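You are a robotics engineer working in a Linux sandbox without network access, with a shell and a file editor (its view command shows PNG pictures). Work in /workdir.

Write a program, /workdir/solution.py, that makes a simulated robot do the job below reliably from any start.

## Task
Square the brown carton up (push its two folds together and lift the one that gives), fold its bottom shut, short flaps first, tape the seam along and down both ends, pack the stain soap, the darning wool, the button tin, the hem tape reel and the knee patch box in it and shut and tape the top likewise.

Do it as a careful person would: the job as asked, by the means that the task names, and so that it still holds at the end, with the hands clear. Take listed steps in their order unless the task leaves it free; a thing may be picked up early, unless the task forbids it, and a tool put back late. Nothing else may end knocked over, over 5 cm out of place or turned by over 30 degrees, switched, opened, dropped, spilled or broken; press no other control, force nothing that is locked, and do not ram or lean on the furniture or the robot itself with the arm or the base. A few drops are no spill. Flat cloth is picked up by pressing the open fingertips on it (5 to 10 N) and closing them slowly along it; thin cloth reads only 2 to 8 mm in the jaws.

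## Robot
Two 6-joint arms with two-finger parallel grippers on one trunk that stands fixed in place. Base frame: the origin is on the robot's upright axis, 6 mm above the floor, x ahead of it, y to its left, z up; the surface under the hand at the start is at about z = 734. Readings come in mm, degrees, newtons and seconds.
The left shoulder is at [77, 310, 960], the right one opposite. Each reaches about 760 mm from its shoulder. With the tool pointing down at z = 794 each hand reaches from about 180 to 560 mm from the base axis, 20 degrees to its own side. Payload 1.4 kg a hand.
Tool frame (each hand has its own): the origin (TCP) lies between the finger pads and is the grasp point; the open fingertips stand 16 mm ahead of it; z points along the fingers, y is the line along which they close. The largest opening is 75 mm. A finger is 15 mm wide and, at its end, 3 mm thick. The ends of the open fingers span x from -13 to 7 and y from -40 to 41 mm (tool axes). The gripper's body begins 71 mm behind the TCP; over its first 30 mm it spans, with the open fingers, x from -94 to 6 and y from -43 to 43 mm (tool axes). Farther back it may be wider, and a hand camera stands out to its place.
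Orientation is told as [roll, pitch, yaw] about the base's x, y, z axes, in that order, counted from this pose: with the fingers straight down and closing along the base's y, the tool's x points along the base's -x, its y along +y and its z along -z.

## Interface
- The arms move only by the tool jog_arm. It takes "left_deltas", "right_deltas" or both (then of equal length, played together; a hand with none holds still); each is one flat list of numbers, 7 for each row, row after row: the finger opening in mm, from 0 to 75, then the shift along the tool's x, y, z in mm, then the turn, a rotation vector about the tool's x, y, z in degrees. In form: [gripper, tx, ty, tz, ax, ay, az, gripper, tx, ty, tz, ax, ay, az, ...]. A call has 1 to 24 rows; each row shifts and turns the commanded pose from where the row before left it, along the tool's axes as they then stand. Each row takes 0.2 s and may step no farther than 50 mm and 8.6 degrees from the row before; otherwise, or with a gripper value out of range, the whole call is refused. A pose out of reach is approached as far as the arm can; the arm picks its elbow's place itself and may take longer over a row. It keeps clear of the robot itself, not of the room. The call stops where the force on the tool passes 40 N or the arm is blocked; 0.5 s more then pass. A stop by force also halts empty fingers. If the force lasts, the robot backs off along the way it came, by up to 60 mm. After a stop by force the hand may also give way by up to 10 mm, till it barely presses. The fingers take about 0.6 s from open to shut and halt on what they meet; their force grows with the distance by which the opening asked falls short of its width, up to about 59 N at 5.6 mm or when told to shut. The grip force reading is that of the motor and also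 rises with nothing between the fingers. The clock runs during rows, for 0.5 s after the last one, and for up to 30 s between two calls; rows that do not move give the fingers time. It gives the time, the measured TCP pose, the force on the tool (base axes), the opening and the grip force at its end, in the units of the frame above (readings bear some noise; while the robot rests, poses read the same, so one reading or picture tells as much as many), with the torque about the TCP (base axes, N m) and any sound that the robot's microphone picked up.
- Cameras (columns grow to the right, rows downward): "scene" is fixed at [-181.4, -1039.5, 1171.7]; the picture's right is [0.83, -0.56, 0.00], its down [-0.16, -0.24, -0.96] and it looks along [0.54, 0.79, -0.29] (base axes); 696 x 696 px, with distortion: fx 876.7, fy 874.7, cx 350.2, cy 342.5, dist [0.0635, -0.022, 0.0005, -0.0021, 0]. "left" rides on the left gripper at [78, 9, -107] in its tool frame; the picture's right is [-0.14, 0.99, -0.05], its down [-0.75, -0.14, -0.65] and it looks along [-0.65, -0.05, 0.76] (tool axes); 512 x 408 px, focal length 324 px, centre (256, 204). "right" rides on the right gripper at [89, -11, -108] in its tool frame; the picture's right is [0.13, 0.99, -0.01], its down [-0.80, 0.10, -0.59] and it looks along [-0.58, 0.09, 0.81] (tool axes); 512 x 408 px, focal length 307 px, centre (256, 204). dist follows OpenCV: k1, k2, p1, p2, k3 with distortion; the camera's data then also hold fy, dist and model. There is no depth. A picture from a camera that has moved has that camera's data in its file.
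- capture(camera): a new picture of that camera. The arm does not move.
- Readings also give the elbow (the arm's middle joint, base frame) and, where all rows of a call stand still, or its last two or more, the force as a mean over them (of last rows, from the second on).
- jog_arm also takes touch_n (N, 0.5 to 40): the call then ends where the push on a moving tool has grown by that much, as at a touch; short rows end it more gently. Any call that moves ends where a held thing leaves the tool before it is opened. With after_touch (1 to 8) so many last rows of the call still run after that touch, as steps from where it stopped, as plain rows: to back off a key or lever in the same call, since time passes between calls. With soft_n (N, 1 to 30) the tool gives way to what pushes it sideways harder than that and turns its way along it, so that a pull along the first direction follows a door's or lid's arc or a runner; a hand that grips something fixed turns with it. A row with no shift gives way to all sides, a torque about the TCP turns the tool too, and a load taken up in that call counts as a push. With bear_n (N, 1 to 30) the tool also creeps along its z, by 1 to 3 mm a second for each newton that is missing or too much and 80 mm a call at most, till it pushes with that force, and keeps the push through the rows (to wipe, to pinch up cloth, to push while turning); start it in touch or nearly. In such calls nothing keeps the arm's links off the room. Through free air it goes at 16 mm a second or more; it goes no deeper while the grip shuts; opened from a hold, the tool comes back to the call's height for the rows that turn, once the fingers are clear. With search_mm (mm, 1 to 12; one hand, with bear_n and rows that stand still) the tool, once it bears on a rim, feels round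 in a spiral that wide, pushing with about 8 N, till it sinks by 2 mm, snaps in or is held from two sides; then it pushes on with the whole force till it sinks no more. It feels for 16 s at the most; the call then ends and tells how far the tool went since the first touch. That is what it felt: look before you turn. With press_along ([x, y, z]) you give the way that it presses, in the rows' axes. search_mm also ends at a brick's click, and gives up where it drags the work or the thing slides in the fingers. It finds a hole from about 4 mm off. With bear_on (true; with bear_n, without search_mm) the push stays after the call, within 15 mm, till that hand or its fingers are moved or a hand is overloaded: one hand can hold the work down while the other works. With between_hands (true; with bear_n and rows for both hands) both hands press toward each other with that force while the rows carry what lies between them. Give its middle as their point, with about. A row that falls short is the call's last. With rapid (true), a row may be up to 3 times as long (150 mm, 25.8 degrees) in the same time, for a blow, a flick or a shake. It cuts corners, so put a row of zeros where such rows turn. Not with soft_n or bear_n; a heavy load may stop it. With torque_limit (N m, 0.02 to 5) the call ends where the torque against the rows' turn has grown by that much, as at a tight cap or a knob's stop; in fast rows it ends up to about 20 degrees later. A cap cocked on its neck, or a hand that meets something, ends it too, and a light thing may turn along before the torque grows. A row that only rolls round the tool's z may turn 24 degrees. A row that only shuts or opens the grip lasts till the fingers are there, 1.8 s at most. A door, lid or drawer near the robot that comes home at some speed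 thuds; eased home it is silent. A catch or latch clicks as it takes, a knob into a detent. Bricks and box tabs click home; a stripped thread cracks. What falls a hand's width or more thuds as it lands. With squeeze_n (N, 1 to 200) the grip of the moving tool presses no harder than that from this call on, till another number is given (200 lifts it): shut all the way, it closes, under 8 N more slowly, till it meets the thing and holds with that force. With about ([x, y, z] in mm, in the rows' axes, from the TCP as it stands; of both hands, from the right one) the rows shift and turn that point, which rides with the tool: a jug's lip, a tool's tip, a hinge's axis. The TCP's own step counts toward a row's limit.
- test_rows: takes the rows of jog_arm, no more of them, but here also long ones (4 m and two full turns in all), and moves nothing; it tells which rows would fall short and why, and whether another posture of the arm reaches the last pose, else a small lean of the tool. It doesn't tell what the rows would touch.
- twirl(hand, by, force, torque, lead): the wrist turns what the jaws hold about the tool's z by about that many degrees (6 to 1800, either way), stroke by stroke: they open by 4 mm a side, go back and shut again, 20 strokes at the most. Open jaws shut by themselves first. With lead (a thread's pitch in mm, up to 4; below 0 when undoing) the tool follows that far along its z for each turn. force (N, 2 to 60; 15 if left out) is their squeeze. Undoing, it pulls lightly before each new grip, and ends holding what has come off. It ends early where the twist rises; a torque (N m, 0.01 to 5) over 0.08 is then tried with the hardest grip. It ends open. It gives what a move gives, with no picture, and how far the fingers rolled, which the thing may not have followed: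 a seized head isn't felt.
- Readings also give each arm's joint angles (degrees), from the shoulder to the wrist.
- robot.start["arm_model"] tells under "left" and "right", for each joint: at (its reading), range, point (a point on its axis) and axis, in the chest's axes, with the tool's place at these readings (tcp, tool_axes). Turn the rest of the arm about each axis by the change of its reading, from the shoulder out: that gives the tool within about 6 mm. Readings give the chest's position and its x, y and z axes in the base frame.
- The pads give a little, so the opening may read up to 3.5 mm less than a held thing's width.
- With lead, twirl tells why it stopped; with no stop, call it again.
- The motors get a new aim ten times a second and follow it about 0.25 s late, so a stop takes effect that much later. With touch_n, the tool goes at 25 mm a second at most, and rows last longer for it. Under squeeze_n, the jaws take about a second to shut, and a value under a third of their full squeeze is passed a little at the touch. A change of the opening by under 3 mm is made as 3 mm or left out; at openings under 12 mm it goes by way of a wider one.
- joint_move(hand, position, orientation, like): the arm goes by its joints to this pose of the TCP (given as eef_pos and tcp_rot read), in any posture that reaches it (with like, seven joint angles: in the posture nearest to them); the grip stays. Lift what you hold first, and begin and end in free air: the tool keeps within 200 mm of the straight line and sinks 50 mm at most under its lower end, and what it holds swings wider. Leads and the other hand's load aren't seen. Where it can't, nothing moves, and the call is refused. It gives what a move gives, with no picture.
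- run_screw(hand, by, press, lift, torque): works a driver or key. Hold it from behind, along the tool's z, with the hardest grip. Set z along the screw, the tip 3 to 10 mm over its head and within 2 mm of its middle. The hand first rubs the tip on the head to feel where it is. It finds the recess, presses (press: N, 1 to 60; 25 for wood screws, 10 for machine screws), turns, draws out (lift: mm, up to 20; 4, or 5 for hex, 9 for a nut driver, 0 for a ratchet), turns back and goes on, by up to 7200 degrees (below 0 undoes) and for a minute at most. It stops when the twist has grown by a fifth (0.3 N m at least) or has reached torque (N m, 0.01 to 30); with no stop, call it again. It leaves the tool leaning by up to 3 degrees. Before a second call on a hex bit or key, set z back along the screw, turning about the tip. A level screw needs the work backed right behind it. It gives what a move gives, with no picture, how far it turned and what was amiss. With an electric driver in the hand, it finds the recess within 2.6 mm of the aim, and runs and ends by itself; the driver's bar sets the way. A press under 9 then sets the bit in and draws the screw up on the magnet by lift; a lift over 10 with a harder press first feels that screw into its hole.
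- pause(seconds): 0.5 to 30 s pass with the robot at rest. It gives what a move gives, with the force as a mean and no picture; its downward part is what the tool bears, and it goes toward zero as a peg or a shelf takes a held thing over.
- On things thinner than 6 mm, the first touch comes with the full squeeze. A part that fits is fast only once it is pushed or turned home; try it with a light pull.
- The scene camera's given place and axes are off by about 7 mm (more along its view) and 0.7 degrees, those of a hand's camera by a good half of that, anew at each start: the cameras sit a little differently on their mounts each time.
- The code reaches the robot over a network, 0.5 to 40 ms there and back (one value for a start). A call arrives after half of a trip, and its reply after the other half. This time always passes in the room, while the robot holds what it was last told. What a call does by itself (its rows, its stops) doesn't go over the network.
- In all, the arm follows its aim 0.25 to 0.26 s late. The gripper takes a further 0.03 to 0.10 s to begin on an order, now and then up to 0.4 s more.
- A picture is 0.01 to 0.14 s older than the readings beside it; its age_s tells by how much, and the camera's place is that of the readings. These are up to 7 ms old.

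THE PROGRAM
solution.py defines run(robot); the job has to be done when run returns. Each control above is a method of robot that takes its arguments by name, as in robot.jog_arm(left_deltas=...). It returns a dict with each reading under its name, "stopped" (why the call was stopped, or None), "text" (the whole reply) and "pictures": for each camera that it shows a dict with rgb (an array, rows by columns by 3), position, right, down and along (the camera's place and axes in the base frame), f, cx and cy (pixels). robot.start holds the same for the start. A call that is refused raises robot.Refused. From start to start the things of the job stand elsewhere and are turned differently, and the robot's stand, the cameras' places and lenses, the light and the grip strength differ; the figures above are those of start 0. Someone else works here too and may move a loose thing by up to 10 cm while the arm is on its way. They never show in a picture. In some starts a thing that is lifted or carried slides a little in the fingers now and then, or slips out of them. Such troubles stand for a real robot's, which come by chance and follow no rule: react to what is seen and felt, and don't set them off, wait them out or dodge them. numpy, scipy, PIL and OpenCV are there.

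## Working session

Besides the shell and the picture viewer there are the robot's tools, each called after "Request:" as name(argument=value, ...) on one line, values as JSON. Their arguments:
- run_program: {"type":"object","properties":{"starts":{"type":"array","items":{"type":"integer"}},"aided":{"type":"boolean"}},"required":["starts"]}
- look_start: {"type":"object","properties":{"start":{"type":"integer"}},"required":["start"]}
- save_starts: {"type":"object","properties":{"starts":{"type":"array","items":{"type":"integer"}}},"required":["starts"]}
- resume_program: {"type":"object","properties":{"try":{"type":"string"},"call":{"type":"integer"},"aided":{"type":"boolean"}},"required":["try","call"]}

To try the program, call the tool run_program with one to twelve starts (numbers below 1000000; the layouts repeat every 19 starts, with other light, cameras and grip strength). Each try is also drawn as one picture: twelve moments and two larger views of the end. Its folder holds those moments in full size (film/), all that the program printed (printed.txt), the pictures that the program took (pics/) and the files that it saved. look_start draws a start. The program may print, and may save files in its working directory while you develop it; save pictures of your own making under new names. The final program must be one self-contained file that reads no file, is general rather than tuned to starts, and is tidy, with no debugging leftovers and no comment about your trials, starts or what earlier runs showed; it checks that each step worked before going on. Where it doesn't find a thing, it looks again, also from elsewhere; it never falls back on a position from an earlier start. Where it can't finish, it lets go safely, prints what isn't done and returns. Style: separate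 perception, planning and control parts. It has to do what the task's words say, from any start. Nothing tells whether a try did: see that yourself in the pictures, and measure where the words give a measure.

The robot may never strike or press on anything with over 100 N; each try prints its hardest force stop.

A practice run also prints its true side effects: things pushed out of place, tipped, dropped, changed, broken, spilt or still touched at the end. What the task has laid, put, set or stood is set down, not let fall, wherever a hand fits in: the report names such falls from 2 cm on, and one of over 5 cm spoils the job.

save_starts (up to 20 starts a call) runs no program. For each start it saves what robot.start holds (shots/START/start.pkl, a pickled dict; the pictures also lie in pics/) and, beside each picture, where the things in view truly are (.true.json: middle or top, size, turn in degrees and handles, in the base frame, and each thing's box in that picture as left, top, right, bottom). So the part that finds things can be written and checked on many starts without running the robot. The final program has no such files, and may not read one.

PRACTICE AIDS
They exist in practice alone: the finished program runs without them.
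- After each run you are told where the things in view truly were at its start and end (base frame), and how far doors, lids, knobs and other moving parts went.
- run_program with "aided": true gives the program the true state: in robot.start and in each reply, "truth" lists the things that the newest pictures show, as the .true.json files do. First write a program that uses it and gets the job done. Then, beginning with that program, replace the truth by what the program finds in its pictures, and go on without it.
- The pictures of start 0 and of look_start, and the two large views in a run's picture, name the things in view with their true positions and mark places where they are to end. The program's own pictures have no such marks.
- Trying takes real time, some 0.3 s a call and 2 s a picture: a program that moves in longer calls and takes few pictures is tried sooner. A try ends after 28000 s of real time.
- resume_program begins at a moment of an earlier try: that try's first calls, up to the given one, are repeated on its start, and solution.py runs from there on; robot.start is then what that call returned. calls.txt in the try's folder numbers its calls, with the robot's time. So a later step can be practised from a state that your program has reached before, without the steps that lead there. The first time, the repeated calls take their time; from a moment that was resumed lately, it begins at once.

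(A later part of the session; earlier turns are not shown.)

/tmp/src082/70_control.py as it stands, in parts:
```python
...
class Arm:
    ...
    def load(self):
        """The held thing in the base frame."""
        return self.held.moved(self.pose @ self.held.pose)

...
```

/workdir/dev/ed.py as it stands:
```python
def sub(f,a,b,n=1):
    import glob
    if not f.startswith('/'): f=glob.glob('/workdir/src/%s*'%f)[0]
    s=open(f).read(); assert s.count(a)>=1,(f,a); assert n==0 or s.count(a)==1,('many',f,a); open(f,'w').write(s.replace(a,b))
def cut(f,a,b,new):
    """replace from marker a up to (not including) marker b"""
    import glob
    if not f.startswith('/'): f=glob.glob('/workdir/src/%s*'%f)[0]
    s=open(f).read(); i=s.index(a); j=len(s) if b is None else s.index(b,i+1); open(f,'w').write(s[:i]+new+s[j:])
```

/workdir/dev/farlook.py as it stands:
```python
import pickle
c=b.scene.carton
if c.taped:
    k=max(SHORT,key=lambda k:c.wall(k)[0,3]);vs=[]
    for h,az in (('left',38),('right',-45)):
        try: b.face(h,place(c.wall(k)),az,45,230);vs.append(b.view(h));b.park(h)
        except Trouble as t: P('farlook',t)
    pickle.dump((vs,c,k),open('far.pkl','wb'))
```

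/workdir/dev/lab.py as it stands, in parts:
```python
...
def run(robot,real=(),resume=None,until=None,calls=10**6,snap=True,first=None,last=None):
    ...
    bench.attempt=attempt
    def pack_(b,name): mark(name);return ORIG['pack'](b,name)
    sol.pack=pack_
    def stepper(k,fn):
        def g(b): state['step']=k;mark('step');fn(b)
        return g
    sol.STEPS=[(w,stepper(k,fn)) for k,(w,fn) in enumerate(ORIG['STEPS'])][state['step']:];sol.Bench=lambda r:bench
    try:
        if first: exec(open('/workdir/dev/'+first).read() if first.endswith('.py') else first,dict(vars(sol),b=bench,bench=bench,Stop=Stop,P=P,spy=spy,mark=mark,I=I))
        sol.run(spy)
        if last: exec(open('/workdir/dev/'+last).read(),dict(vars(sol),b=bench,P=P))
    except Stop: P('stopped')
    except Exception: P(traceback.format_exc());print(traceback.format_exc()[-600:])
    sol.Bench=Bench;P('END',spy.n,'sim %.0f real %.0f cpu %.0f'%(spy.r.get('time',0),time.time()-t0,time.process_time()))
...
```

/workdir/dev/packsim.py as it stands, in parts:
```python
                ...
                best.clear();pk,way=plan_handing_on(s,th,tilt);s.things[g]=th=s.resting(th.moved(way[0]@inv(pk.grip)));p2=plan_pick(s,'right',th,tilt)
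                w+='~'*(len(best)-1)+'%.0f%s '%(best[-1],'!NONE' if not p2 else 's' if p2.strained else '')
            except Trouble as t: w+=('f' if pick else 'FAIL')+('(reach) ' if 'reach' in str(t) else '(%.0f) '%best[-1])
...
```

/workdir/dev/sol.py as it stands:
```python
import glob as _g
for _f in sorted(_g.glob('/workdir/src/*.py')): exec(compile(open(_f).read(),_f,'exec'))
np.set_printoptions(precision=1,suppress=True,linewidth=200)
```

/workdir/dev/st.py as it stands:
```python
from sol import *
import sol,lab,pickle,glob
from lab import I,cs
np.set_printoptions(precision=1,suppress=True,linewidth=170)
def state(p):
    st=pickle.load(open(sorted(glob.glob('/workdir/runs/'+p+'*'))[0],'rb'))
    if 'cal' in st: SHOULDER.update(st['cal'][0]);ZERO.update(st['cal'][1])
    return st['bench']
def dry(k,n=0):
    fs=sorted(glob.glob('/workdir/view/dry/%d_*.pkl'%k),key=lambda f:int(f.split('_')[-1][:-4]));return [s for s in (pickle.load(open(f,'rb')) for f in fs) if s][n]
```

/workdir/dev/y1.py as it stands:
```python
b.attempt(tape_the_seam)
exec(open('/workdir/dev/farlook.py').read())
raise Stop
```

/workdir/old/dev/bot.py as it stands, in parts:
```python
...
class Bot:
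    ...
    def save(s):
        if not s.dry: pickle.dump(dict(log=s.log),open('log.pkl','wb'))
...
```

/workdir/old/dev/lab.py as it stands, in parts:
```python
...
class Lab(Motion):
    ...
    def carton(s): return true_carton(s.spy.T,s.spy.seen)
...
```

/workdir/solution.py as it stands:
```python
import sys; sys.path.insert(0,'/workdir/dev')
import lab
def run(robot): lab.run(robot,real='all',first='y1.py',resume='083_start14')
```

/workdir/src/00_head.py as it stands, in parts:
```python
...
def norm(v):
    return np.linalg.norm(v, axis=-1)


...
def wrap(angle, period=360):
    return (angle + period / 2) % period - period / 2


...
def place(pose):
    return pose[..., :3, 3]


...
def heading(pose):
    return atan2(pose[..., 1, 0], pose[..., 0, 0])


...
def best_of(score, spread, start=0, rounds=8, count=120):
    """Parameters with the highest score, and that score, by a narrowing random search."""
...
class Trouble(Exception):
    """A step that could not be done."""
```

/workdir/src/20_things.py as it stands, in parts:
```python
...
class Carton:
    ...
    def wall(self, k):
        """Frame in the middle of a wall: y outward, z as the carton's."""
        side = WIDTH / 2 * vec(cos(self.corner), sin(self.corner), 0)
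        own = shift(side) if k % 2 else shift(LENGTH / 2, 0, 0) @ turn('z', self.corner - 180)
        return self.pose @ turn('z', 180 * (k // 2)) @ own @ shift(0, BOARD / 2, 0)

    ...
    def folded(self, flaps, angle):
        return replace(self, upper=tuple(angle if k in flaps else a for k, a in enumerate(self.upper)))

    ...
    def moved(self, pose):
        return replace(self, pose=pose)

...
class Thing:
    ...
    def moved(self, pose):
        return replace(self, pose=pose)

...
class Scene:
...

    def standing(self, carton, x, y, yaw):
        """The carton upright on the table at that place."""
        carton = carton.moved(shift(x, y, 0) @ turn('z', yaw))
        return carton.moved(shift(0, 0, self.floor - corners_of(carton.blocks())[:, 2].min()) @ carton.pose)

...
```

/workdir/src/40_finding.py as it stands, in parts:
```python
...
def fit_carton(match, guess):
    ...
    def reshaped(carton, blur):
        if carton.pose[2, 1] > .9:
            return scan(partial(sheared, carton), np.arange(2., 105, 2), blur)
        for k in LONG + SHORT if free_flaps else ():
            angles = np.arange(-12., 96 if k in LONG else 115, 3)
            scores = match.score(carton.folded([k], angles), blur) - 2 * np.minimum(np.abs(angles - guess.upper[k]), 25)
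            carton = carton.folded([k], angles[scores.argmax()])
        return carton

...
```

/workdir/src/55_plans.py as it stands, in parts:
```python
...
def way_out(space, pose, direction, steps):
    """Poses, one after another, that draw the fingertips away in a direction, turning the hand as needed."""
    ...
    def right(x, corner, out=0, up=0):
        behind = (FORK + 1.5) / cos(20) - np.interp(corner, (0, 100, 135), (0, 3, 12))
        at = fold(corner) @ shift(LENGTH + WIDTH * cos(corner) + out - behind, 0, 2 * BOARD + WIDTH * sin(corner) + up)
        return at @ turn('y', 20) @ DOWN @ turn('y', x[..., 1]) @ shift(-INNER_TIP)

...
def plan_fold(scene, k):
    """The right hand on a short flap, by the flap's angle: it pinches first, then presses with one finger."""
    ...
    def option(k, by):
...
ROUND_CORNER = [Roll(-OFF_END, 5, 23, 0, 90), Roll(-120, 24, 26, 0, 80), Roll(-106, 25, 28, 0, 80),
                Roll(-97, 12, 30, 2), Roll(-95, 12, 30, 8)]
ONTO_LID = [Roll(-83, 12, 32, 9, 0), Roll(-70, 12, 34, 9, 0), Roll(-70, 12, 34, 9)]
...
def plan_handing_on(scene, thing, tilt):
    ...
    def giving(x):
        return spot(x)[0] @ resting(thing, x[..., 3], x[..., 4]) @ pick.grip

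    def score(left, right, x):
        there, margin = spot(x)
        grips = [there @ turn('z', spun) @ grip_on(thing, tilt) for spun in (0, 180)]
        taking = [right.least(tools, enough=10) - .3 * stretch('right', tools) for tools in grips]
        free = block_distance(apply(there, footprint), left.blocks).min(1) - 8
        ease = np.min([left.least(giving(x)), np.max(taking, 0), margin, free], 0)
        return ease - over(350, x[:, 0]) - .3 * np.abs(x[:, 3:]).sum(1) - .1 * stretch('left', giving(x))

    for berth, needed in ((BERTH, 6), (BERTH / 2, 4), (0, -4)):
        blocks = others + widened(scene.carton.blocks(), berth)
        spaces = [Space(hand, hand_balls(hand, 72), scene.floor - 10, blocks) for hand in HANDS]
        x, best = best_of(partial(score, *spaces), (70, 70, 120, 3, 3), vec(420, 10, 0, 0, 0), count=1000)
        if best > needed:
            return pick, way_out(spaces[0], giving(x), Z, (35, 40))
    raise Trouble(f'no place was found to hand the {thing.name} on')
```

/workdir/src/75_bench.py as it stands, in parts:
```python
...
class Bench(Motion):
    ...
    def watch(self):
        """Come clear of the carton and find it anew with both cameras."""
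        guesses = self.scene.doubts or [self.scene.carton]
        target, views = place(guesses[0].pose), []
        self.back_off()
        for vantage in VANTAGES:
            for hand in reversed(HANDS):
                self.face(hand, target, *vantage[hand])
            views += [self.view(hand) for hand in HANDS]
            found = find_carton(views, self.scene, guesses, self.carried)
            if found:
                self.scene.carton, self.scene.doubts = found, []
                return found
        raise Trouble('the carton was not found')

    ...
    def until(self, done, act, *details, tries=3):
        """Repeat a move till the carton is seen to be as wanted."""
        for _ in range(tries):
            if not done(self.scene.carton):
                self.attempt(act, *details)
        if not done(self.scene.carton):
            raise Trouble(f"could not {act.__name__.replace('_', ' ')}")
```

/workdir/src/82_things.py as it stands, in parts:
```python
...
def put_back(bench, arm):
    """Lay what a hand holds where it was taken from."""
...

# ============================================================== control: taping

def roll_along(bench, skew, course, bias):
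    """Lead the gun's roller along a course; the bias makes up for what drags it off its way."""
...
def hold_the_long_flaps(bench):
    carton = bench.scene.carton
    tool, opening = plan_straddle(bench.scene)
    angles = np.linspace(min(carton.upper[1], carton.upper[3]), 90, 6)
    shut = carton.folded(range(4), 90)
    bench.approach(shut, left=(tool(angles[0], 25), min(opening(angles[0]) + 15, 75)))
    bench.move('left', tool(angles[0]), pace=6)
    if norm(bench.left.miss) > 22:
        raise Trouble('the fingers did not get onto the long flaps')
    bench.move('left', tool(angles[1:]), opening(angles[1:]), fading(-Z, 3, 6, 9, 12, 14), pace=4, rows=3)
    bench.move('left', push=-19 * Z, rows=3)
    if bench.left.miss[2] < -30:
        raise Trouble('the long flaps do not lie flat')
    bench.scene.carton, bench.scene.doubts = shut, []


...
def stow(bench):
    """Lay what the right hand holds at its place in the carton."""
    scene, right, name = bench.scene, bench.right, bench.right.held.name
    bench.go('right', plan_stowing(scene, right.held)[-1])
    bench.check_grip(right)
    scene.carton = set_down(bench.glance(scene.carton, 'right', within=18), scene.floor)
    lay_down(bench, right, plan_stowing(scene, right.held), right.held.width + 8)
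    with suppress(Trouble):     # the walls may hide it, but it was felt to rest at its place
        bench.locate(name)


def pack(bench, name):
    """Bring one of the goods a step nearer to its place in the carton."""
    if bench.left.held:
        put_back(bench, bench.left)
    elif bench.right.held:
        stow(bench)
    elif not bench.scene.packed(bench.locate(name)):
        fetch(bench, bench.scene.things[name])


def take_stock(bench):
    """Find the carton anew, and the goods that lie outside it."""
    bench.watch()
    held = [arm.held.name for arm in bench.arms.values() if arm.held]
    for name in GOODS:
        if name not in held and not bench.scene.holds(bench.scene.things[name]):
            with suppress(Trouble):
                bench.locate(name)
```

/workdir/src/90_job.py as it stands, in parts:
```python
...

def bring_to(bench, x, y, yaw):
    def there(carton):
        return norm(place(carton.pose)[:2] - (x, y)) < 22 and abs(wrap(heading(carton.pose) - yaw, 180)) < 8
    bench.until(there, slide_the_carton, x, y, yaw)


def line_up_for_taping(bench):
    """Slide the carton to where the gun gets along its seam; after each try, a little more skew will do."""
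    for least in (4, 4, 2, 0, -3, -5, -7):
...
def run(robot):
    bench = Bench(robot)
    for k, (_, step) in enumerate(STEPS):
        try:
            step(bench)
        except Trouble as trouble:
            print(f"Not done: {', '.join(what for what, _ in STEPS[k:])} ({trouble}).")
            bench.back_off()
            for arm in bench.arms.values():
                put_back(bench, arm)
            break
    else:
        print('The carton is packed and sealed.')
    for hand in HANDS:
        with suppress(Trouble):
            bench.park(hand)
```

```bash
cd /workdir && cat > /tmp/e.py <<'E'
import sys; sys.path.insert(0,'/workdir/dev')
from ed import *
sub('55','''    for berth, needed in ((BERTH, 6), (BERTH / 2, 4), (0, -4)):
        blocks''','''    def option(berth):
        blocks''')
sub('55','''        if best > needed:
            return pick, way_out(spaces[0], giving(x), Z, (35, 40))
    raise Trouble(f'no place was found to hand the {thing.name} on')''','''        return best + berth / 2 * (best > -1), spaces[0], x

    best, space, x = max(map(option, (BERTH, BERTH / 3)), key=lambda found: found[0])
    if best < -5:
        raise Trouble(f'no place was found to hand the {thing.name} on')
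    return pick, way_out(space, giving(x), Z, (35, 40))''')
E
python3 /tmp/e.py; sed -i "s/w+='~'\*(len(best)-1)+'%.0f%s '%(best\[-1\],/w+='%.0f\/%.0f%s '%(*best,/" dev/packsim.py; (dev/py dev/packsim.py 19 20 22 > /tmp/ps_b1.txt & dev/py dev/packsim.py 26 30 33 > /tmp/ps_b2.txt; wait); cat /tmp/ps_b?.txt | sed 's/10\/10/+/g'
```

```text
19 5/9 7/9 . + + | 6/9 9/9 . . + | + 10/9 . + . 
20 -1/4s . . . + | + + . . + | 9/9 . . + + 
22 6/6 . . + + | 7/7 6/6 . + . | 6/6 1/1s . . . 
26 8/9 6/9 + 8/9 + | 6/10 9/10 . 8/9 + | + 9/10 . + + 
30 2/6 . . . + | 2/6 2/5 + . + | 5/9 + . + + 
33 1/-0s . . . + | . 4/5 . + + | 3/3s -4/-1s . . . 
```

Request:
resume_program(try="083_start144", call=298, aided=true)

```text
start 144: the program ran to its end; ended at 839 s after 93 calls; force stops 0; side effects: none; picture: runs/099_start144/film.png
truly, at the start (base frame, mm): brown carton middle [471.0, -161.0, 741.0], turned -97.0 degrees; stain soap middle [602.0, 121.0, 759.0], turned 18.0 degrees; brown carton inside top [426.0, -155.0, 817.0], turned -97.0 degrees; darning wool middle [381.0, 121.0, 765.0], turned -23.0 degrees; button tin middle [416.0, 40.0, 758.0], turned 132.0 degrees; hem tape reel middle [458.0, 134.0, 759.0], turned -48.0 degrees; knee patch box middle [514.0, 86.0, 756.0], turned 134.0 degrees; goods board middle [486.0, 107.0, 742.0], turned -69.0 degrees; brown carton left bottom flap middle [391.0, -115.0, 747.0], turned to 0.0 degrees (shut 90.0, open 0.0); brown carton front bottom flap middle [382.0, -150.0, 741.0], turned to 0.0 degrees (shut 90.0, open 0.0); brown carton back bottom flap middle [364.0, -298.0, 750.0], turned to 0.0 degrees (shut 90.0, open 0.0); brown carton left wall middle [475.0, -126.0, 747.0], turned to 2.0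 degrees (shut 90.0, open 0.0); brown carton right bottom flap middle [363.0, -334.0, 743.0], turned to -0.0 degrees (shut 90.0, open 0.0); brown carton back wall middle [452.0, -309.0, 750.0], turned to 178.0 degrees (shut 90.0, open 0.0); brown carton right wall middle [447.0, -344.0, 743.0], turned to 2.0 degrees (shut 90.0, open 0.0); brown carton left top flap middle [559.0, -136.0, 747.0], turned to 0.0 degrees (shut 90.0, open 0.0)
truly, at the end (base frame, mm): brown carton middle [460.0, -120.0, 865.0], turned 179.0 degrees; stain soap middle [602.0, 123.0, 759.0], turned 17.0 degrees; brown carton inside top [459.0, -197.0, 910.0], turned 179.0 degrees; brown carton back bottom flap middle [452.0, -235.0, 916.0], turned to 90.3 degrees (shut 90.0, open 0.0); brown carton back wall middle [451.0, -273.0, 865.0], turned to 92.5 degrees (shut 90.0, open 0.0); brown carton right wall middle [344.0, -195.0, 865.0], turned to 87.5 degrees (shut 90.0, open 0.0); brown carton front bottom flap middle [460.0, -158.0, 916.0], turned to 90.4 degrees (shut 90.0, open 0.0); brown carton left bottom flap middle [530.0, -197.0, 911.0], turned to 92.1 degrees (shut 90.0, open 0.0); brown carton right top flap middle [344.0, -194.0, 780.0], turned to -0.0 degrees (shut 90.0, open 0.0); brown carton back top flap middle [451.0, -273.0, 777.0], turned to 0.7 degrees (shut 90.0, open 0.0); red tape gun middle [443.0, -580.0, 768.0], turned -6.0 degrees; brown carton left wall middle [568.0, -199.0, 865.0], turned to 87.5 degrees (shut 90.0, open 0.0); goods board middle [486.0, 113.0, 742.0], turned -71.0 degrees
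truly, parts that move: brown carton left bottom flap turns from 90 (shut) to 0 (open) degrees: 0 at the start, 0 to 92.1 on the way, 92.1 at the end; brown carton front bottom flap turns from 90 (shut) to 0 (open) degrees: 0 at the start, 0 to 90.4 on the way, 90.4 at the end; brown carton back bottom flap turns from 90 (shut) to 0 (open) degrees: 0 at the start, 0 to 90.4 on the way, 90.3 at the end; brown carton left wall turns from 90 (shut) to 0 (open) degrees: 2 at the start, 2 to 87.5 on the way, 87.5 at the end; brown carton right bottom flap turns from 90 (shut) to 0 (open) degrees: -0 at the start, -0 to 91.2 on the way, 91.2 at the end; brown carton back wall turns from 90 (shut) to 0 (open) degrees: 178 at the start, 92.5 to 178 on the way, 92.5 at the end; brown carton right wall turns from 90 (shut) to 0 (open) degrees: 2 at the start, 2 to 87.5 on the way, 87.5 at the end; brown carton left top flap turns from 90 (shut) to 0 (open) degrees: 0 at the start, 0 to 0 on the way, 0 at the end
```

```bash
cd /workdir && dev/tl 099;  grep 'draw:' runs/099*/log.txt
```

```text
322 m[5 -3 -1] F[1 0 3]  T[-139 -9 -57] lean 18 yaw 1 roll -2 
323 m[3 -2 -1] F[0 1 3]  T[-128 -9 -57] lean 15 yaw 0 roll -2 
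324 m[4 -5 -1] F[-6 0 3]  T[-128 -10 -57] lean 16 yaw 2 roll -3 
325 start_th:103 L[466 -201 925] m[-6 6 -13] F[3 -1 -22] g20 
326 C[461 -196 865] y178 m[3 -2 -2] F[-5 0 3]  T[-128 -7 -50] lean 16 yaw 3 roll -2 
327 C[455 -195 865] y178 m[7 -3 -11] F[-6 0 6]  T[-127 -7 -35] lean 17 yaw 3 roll -2 rip']
328 m[5 -3 -12] F[-4 1 4]  T[-126 -7 -26] lean 17 yaw 2 roll -2 
329 m[2 -4 0] F[-6 0 5]  T[-127 -7 -28] lean 19 yaw 2 roll -2 
330 m[1 0 -3] F[-6 0 4]  T[-126 -5 -16] lean 22 yaw 3 roll -2 rip']
331 start_th:106 L[467 -201 926] m[-6 6 -13] F[1 -1 -23] g20 
332 m[-5 0 -4] F[0 0 4]  T[-132 -5 1] lean 25 yaw 2 roll -2 
333 m[3 -1 -3] F[0 0 4]  T[-121 -5 19] lean 27 yaw 3 roll -2 
334 m[2 -2 -1] F[0 0 4]  T[-106 -6 19] lean 29 yaw 2 roll -2 
335 m[-4 -3 -7] F[0 0 -1]  T[-103 -7 11] lean 32 yaw 0 roll -2 rip']
336 m[-8 -4 -8] F[-1 -1 -6]  T[-104 -7 12] lean 33 yaw 1 roll -2 
337 m[5 -3 -8] F[-3 0 -7]  T[-81 -6 12] lean 33 yaw 1 roll -2 rip']
338 m[3 -2 -7] F[-2 0 -7]  T[-69 -5 11] lean 35 yaw 2 roll -2 rip']
339 m[2 -2 -7] F[0 0 -7]  T[-69 -6 12] lean 35 yaw 1 roll -2 
345 m[3 -3 -6] F[-3 -1 -6]  T[-56 -5 12] lean 37 yaw 1 roll -1 rip']
346 m[0 0 -7] F[-2 1 -8]  T[-33 -3 11] lean 39 yaw 1 roll -1 rip']
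347 m[-2 -2 -7] F[-3 -1 -6]  T[-5 -5 11] lean 42 yaw 1 roll -1 rip']
348 m[-2 -1 -6] F[-3 -1 -6]  T[24 -4 12] lean 45 yaw 1 roll -1 rip']
349 m[5 -4 -6] F[-1 1 -8]  T[61 -6 11] lean 46 yaw 0 roll -1 rip']
350 m[2 -1 -6] F[0 2 -9]  T[83 -4 11] lean 49 yaw 1 roll -1 rip']
351 m[2 -1 -4] F[-1 1 -8]  T[94 -5 12] lean 51 yaw 1 roll -1 rip']
352 m[1 1 -3] F[0 2 -6]  T[101 -4 12] lean 52 yaw 1 roll -1 
353 m[14 -8 7] F[1 1 1]  T[130 -14 -1] lean 48 yaw 1 roll -3 
354 m[11 -4 8] F[2 1 1]  T[141 -10 -9] lean 48 yaw 1 roll -2 
355 m[3 2 8] F[0 0 2]  T[133 -4 -20] lean 50 yaw 1 roll -1 
356 C[455 -195 865] y178 m[5 4 9] F[1 -1 5]  T[126 -2 -25] lean 49 yaw 2 roll -0 
357 C[456 -197 865] y179 m[3 6 8] F[3 -2 6]  T[125 -3 -28] lean 49 yaw 3 roll 0 rip']
358 m[3 6 9] F[2 -2 6]  T[127 -3 -41] lean 48 yaw 3 roll -0 rip']
359 m[3 7 7] F[4 0 4]  T[126 -4 -52] lean 48 yaw 3 roll -0 
360 m[2 4 4] F[5 1 2]  T[124 -6 -59] lean 48 yaw 2 roll -0 
361 m[2 3 1] F[6 2 1]  T[126 -5 -61] lean 41 yaw 2 roll -0 snap']
362 m[3 3 3] F[0 1 3]  T[147 -6 -66] lean 40 yaw 1 roll -0 
363 m[-3 0 -1] F[1 3 1]  T[142 -10 4] lean 44 yaw 1 roll -1 
364 m[3 -2 0] F[0 1 3]  T[102 -9 53] lean 42 yaw 1 roll -1 
```

```bash
cd /workdir && cat > /tmp/e.py <<'E'
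import sys; sys.path.insert(0,'/workdir/dev')
from ed import *
sub('55','Roll(-97, 12, 30, 2), Roll(-95, 12, 30, 8)]','Roll(-93, 12, 30, 2), Roll(-90, 12, 30, 8)]')
E
python3 /tmp/e.py; dev/py dev/legs.py 099; python3 -c "
from PIL import Image
im=Image.open('/workdir/view/a.png');w,h=im.size
o=Image.new('RGB',(w*2,205));o.paste(im.crop((0,0,w,205)),(0,0));o.paste(im.crop((0,615,w,820)),(w,0));o.save('/workdir/view/a.png')"
```

```text
(no output)
```

View /workdir/view/a.png

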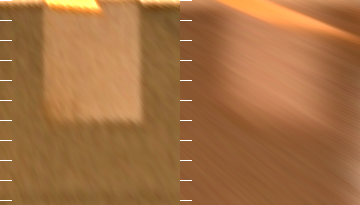

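```bash
cd /workdir && (dev/py dev/t1.py '081_start13[48]/d_*find_carton' > /tmp/fc_a1.txt & dev/py dev/t1.py '083_start14[48]/d_*find_carton' > /tmp/fc_a2.txt; wait); cat > /tmp/e.py <<'E'
import sys; sys.path.insert(0,'/workdir/dev')
from ed import *
sub('20','''    def standing(self''','''    def adopt(self, carton):
        """Take the carton to be like this; what it holds has gone with it."""
        for thing in list(filter(self.holds, self.things.values())):
            self.things[thing.name] = thing.moved(carton.pose @ inv(self.carton.pose) @ thing.pose)
        self.carton, self.doubts = carton, []

    def standing(self''')
sub('75','self.scene.carton, self.scene.doubts = found, []','self.scene.adopt(found)')
sub('82','bench.scene.carton, bench.scene.doubts = shut, []','bench.scene.adopt(shut)')
sub('90','''def bring_to(bench, x, y, yaw):
    def there(carton):
        return norm(place(carton.pose)[:2] - (x, y)) < 22 and abs(wrap(heading(carton.pose) - yaw, 180)) < 8
    bench.until(there, slide_the_carton, x, y, yaw)
''','''def bring_to(bench, x, y, yaw):
    def there(carton):
        return norm(place(carton.pose)[:2] - (x, y)) < 22 and abs(wrap(heading(carton.pose) - yaw, 180)) < 8

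    if not there(bench.scene.carton):
        empty_the_hands(bench)
        bench.until(there, slide_the_carton, x, y, yaw)
''')
sub('90','''                take_stock(bench)
''','''                take_stock(bench)
                bring_to(bench, *scene.sideways)
''')
sub('90','''        if bench.right.held:
            raise Trouble('the gun could not be laid down')
''','''        empty_the_hands(bench)
''')
sub('90','''            for arm in bench.arms.values():
                put_back(bench, arm)
''','''            with suppress(Trouble):
                empty_the_hands(bench)
''')
sub('82','''

# ============================================================== control: taping''','''

def empty_the_hands(bench):
    for arm in bench.arms.values():
        put_back(bench, arm)
        if arm.held:
            raise Trouble(f'the {arm.held.name} could not be laid down')


# ============================================================== control: taping''')
sub('40','angles = np.arange(-12., 96 if k in LONG else 115, 3)','angles = np.arange(-12., 96, 3) if k in LONG else np.arange(-54., 115, 3)')
E
python3 /tmp/e.py; (dev/py dev/t1.py '081_start13[48]/d_*find_carton' > /tmp/fc_b1.txt & dev/py dev/t1.py '083_start14[48]/d_*find_carton' > /tmp/fc_b2.txt; wait); cat /tmp/fc_a?.txt | wc -l; diff <(cat /tmp/fc_a?.txt | cut -d' ' -f1,3-) <(cat /tmp/fc_b?.txt | cut -d' ' -f1,3-)
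```

```text
103
```

```bash
cd /workdir && cat > dev/w.py <<'E'
from st import *
from lab import ts,why,cs
def settle(score,spread,start,what,at_least=-6,**k):
    x,best=best_of(score,spread,np.array(start,float),**k);print('%.0f'%best,end=' ');return x
sol.settle=settle
for k in (19,26,33):
    n=[l.split()[1] for l in open('/workdir/view/dry/%d.txt'%k) if l.startswith('MARK') and 'fold_a_short' in l]
    for m in n[0],n[2]:
      s=pickle.load(open('/workdir/view/dry/%d_%s.pkl'%(k,m),'rb'));c=s.carton
      for j in SHORT:
        print(k,m,'y%.0f'%c.wall(j)[1,3],end=': ')
        for a in (0,-15,-30,-45):
            s.carton=c.folded([j],a);plan_fold(s,j)
        print()
E
dev/py dev/w.py
```

```text
19 135 y-323: 11 11 11 10 
19 135 y-101: 10 5 0 -6 
19 653 y-101: 11 11 10 6 
19 653 y-323: 11 11 11 11 
26 134 y-323: 11 11 11 10 
26 134 y-101: 10 5 -0 -5 
26 658 y-101: 11 11 10 6 
26 658 y-323: 11 11 11 11 
33 140 y-361: 11 11 11 11 
33 140 y-138: 11 7 3 -3 
33 619 y-361: 11 11 11 10 
33 619 y-138: 11 11 11 9 
```

```bash
cd /workdir && dev/py dev/lab.py 30 && dev/use "real='all',last='farlook.py'"
```

```text
30 END 879 sim 1753 real 36 cpu 35 36s ['The carton is packed and sealed.']
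```

Request:
run_program(starts=[153,163,167,176,166,171,159,174], aided=true)

```text
start 153: the simulator could not run this start; take another

start 163: the simulator could not run this start; take another

start 167: the simulator could not run this start; take another

start 176: the simulator could not run this start; take another

start 166: the simulator could not run this start; take another

start 171: the simulator could not run this start; take another

start 159: the simulator could not run this start; take another

start 174: the simulator could not run this start; take another
```

```bash
cd /workdir; ls -d runs/* | tail -3; df -h /workdir /tmp | cat; free -m; du -sh runs; ps aux --sort=-rss | head -5 | cut -c1-150
```

```text
runs/100_start171
runs/100_start174
runs/100_start176
Filesystem      Size  Used Avail Use% Mounted on
/dev/vda        252G   15G   67G  18% /
/dev/vda        252G   15G   67G  18% /
               total        used        free      shared  buff/cache   available
Mem:            3984         386        3577          13         290        3598
Swap:              0           0           0
13G	runs
USER       PID %CPU %MEM    VSZ   RSS TTY      STAT START   TIME COMMAND
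root         1  0.5  0.3  69144 15560 ?        S<Ll 00:09   6:18 /process_api --firecracker-init --addr 0.0.0.0:2024 --max-ws-buffer-size 32768 --bloc
agent      448  0.0  0.1   6216  5224 ?        Ss   00:09   0:02 bash /dev/fd/3
agent    21534  0.0  0.1   7112  4204 ?        R    20:43   0:00 ps aux --sort=-rss
```

```bash
cd /workdir; cat solution.py; for d in runs/100_*; do echo "$d: $(ls $d | wc -l) files; $(tail -1 $d/log.txt 2>/dev/null | cut -c1-120)"; done; ls runs/100_start153 | head; cat runs/100_start153/printed.txt 2>/dev/null | tail -5; ps aux | grep -c solution
```

```text
import sys; sys.path.insert(0,'/workdir/dev')
import lab
def run(robot): lab.run(robot,real='all',last='farlook.py')
runs/100_start153: 17 files; 135 stand_th:110 R[398 -224 894] m[0 0 1] F[-1 0 0] g60
runs/100_start159: 20 files;       true C[419 -210 874] y-85 t0 sq88 u[1 1 0 0]
runs/100_start163: 20 files; 152 fold_a_s:146 C[417 -199 863] y-85 t0 sq88 u[95 1 0 1] R[412 -249 900] m[0 3 2] F[0 1 -5] g41
runs/100_start166: 17 files; 135 stand_th:110 C[504 -289 812] y-90 t90 sq86 u[1 -1 0 1] R[411 -285 899] m[4 0 3] F[3 -1 -1] g60
runs/100_start167: 20 files; 140 fold_a_s:138 R[414 -321 968] m[2 -2 4] F[0 0 0] g40
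runs/100_start171: 17 files; 130 pinch:154 C[513 -177 821] y-83 t88 sq86 u[1 -10 0 0] R[416 -181 905] m[0 0 -6] F[1 0 -1] g3
runs/100_start174: 17 files; 129 pinch:154 C[502 -264 823] y-93 t85 sq82 u[1 -20 1 1] l[0 0 0 4] R[407 -255 925] m[-5 -1 -16] F[6 -1 -4] g3
runs/100_start176: 17 files; 140 stand_th:115 R[500 -202 1019] m[-3 -1 -3] F[0 0 -1] g40
d_0065_calibrate.pkl
d_0065_find_scene.pkl
d_0065_find_thing.pkl
d_0071_still_there.pkl
d_0101_find_carton.pkl
d_0105_still_there.pkl
d_0130_find_carton.pkl
d_0134_still_there.pkl
lag.txt
log.txt
1
```

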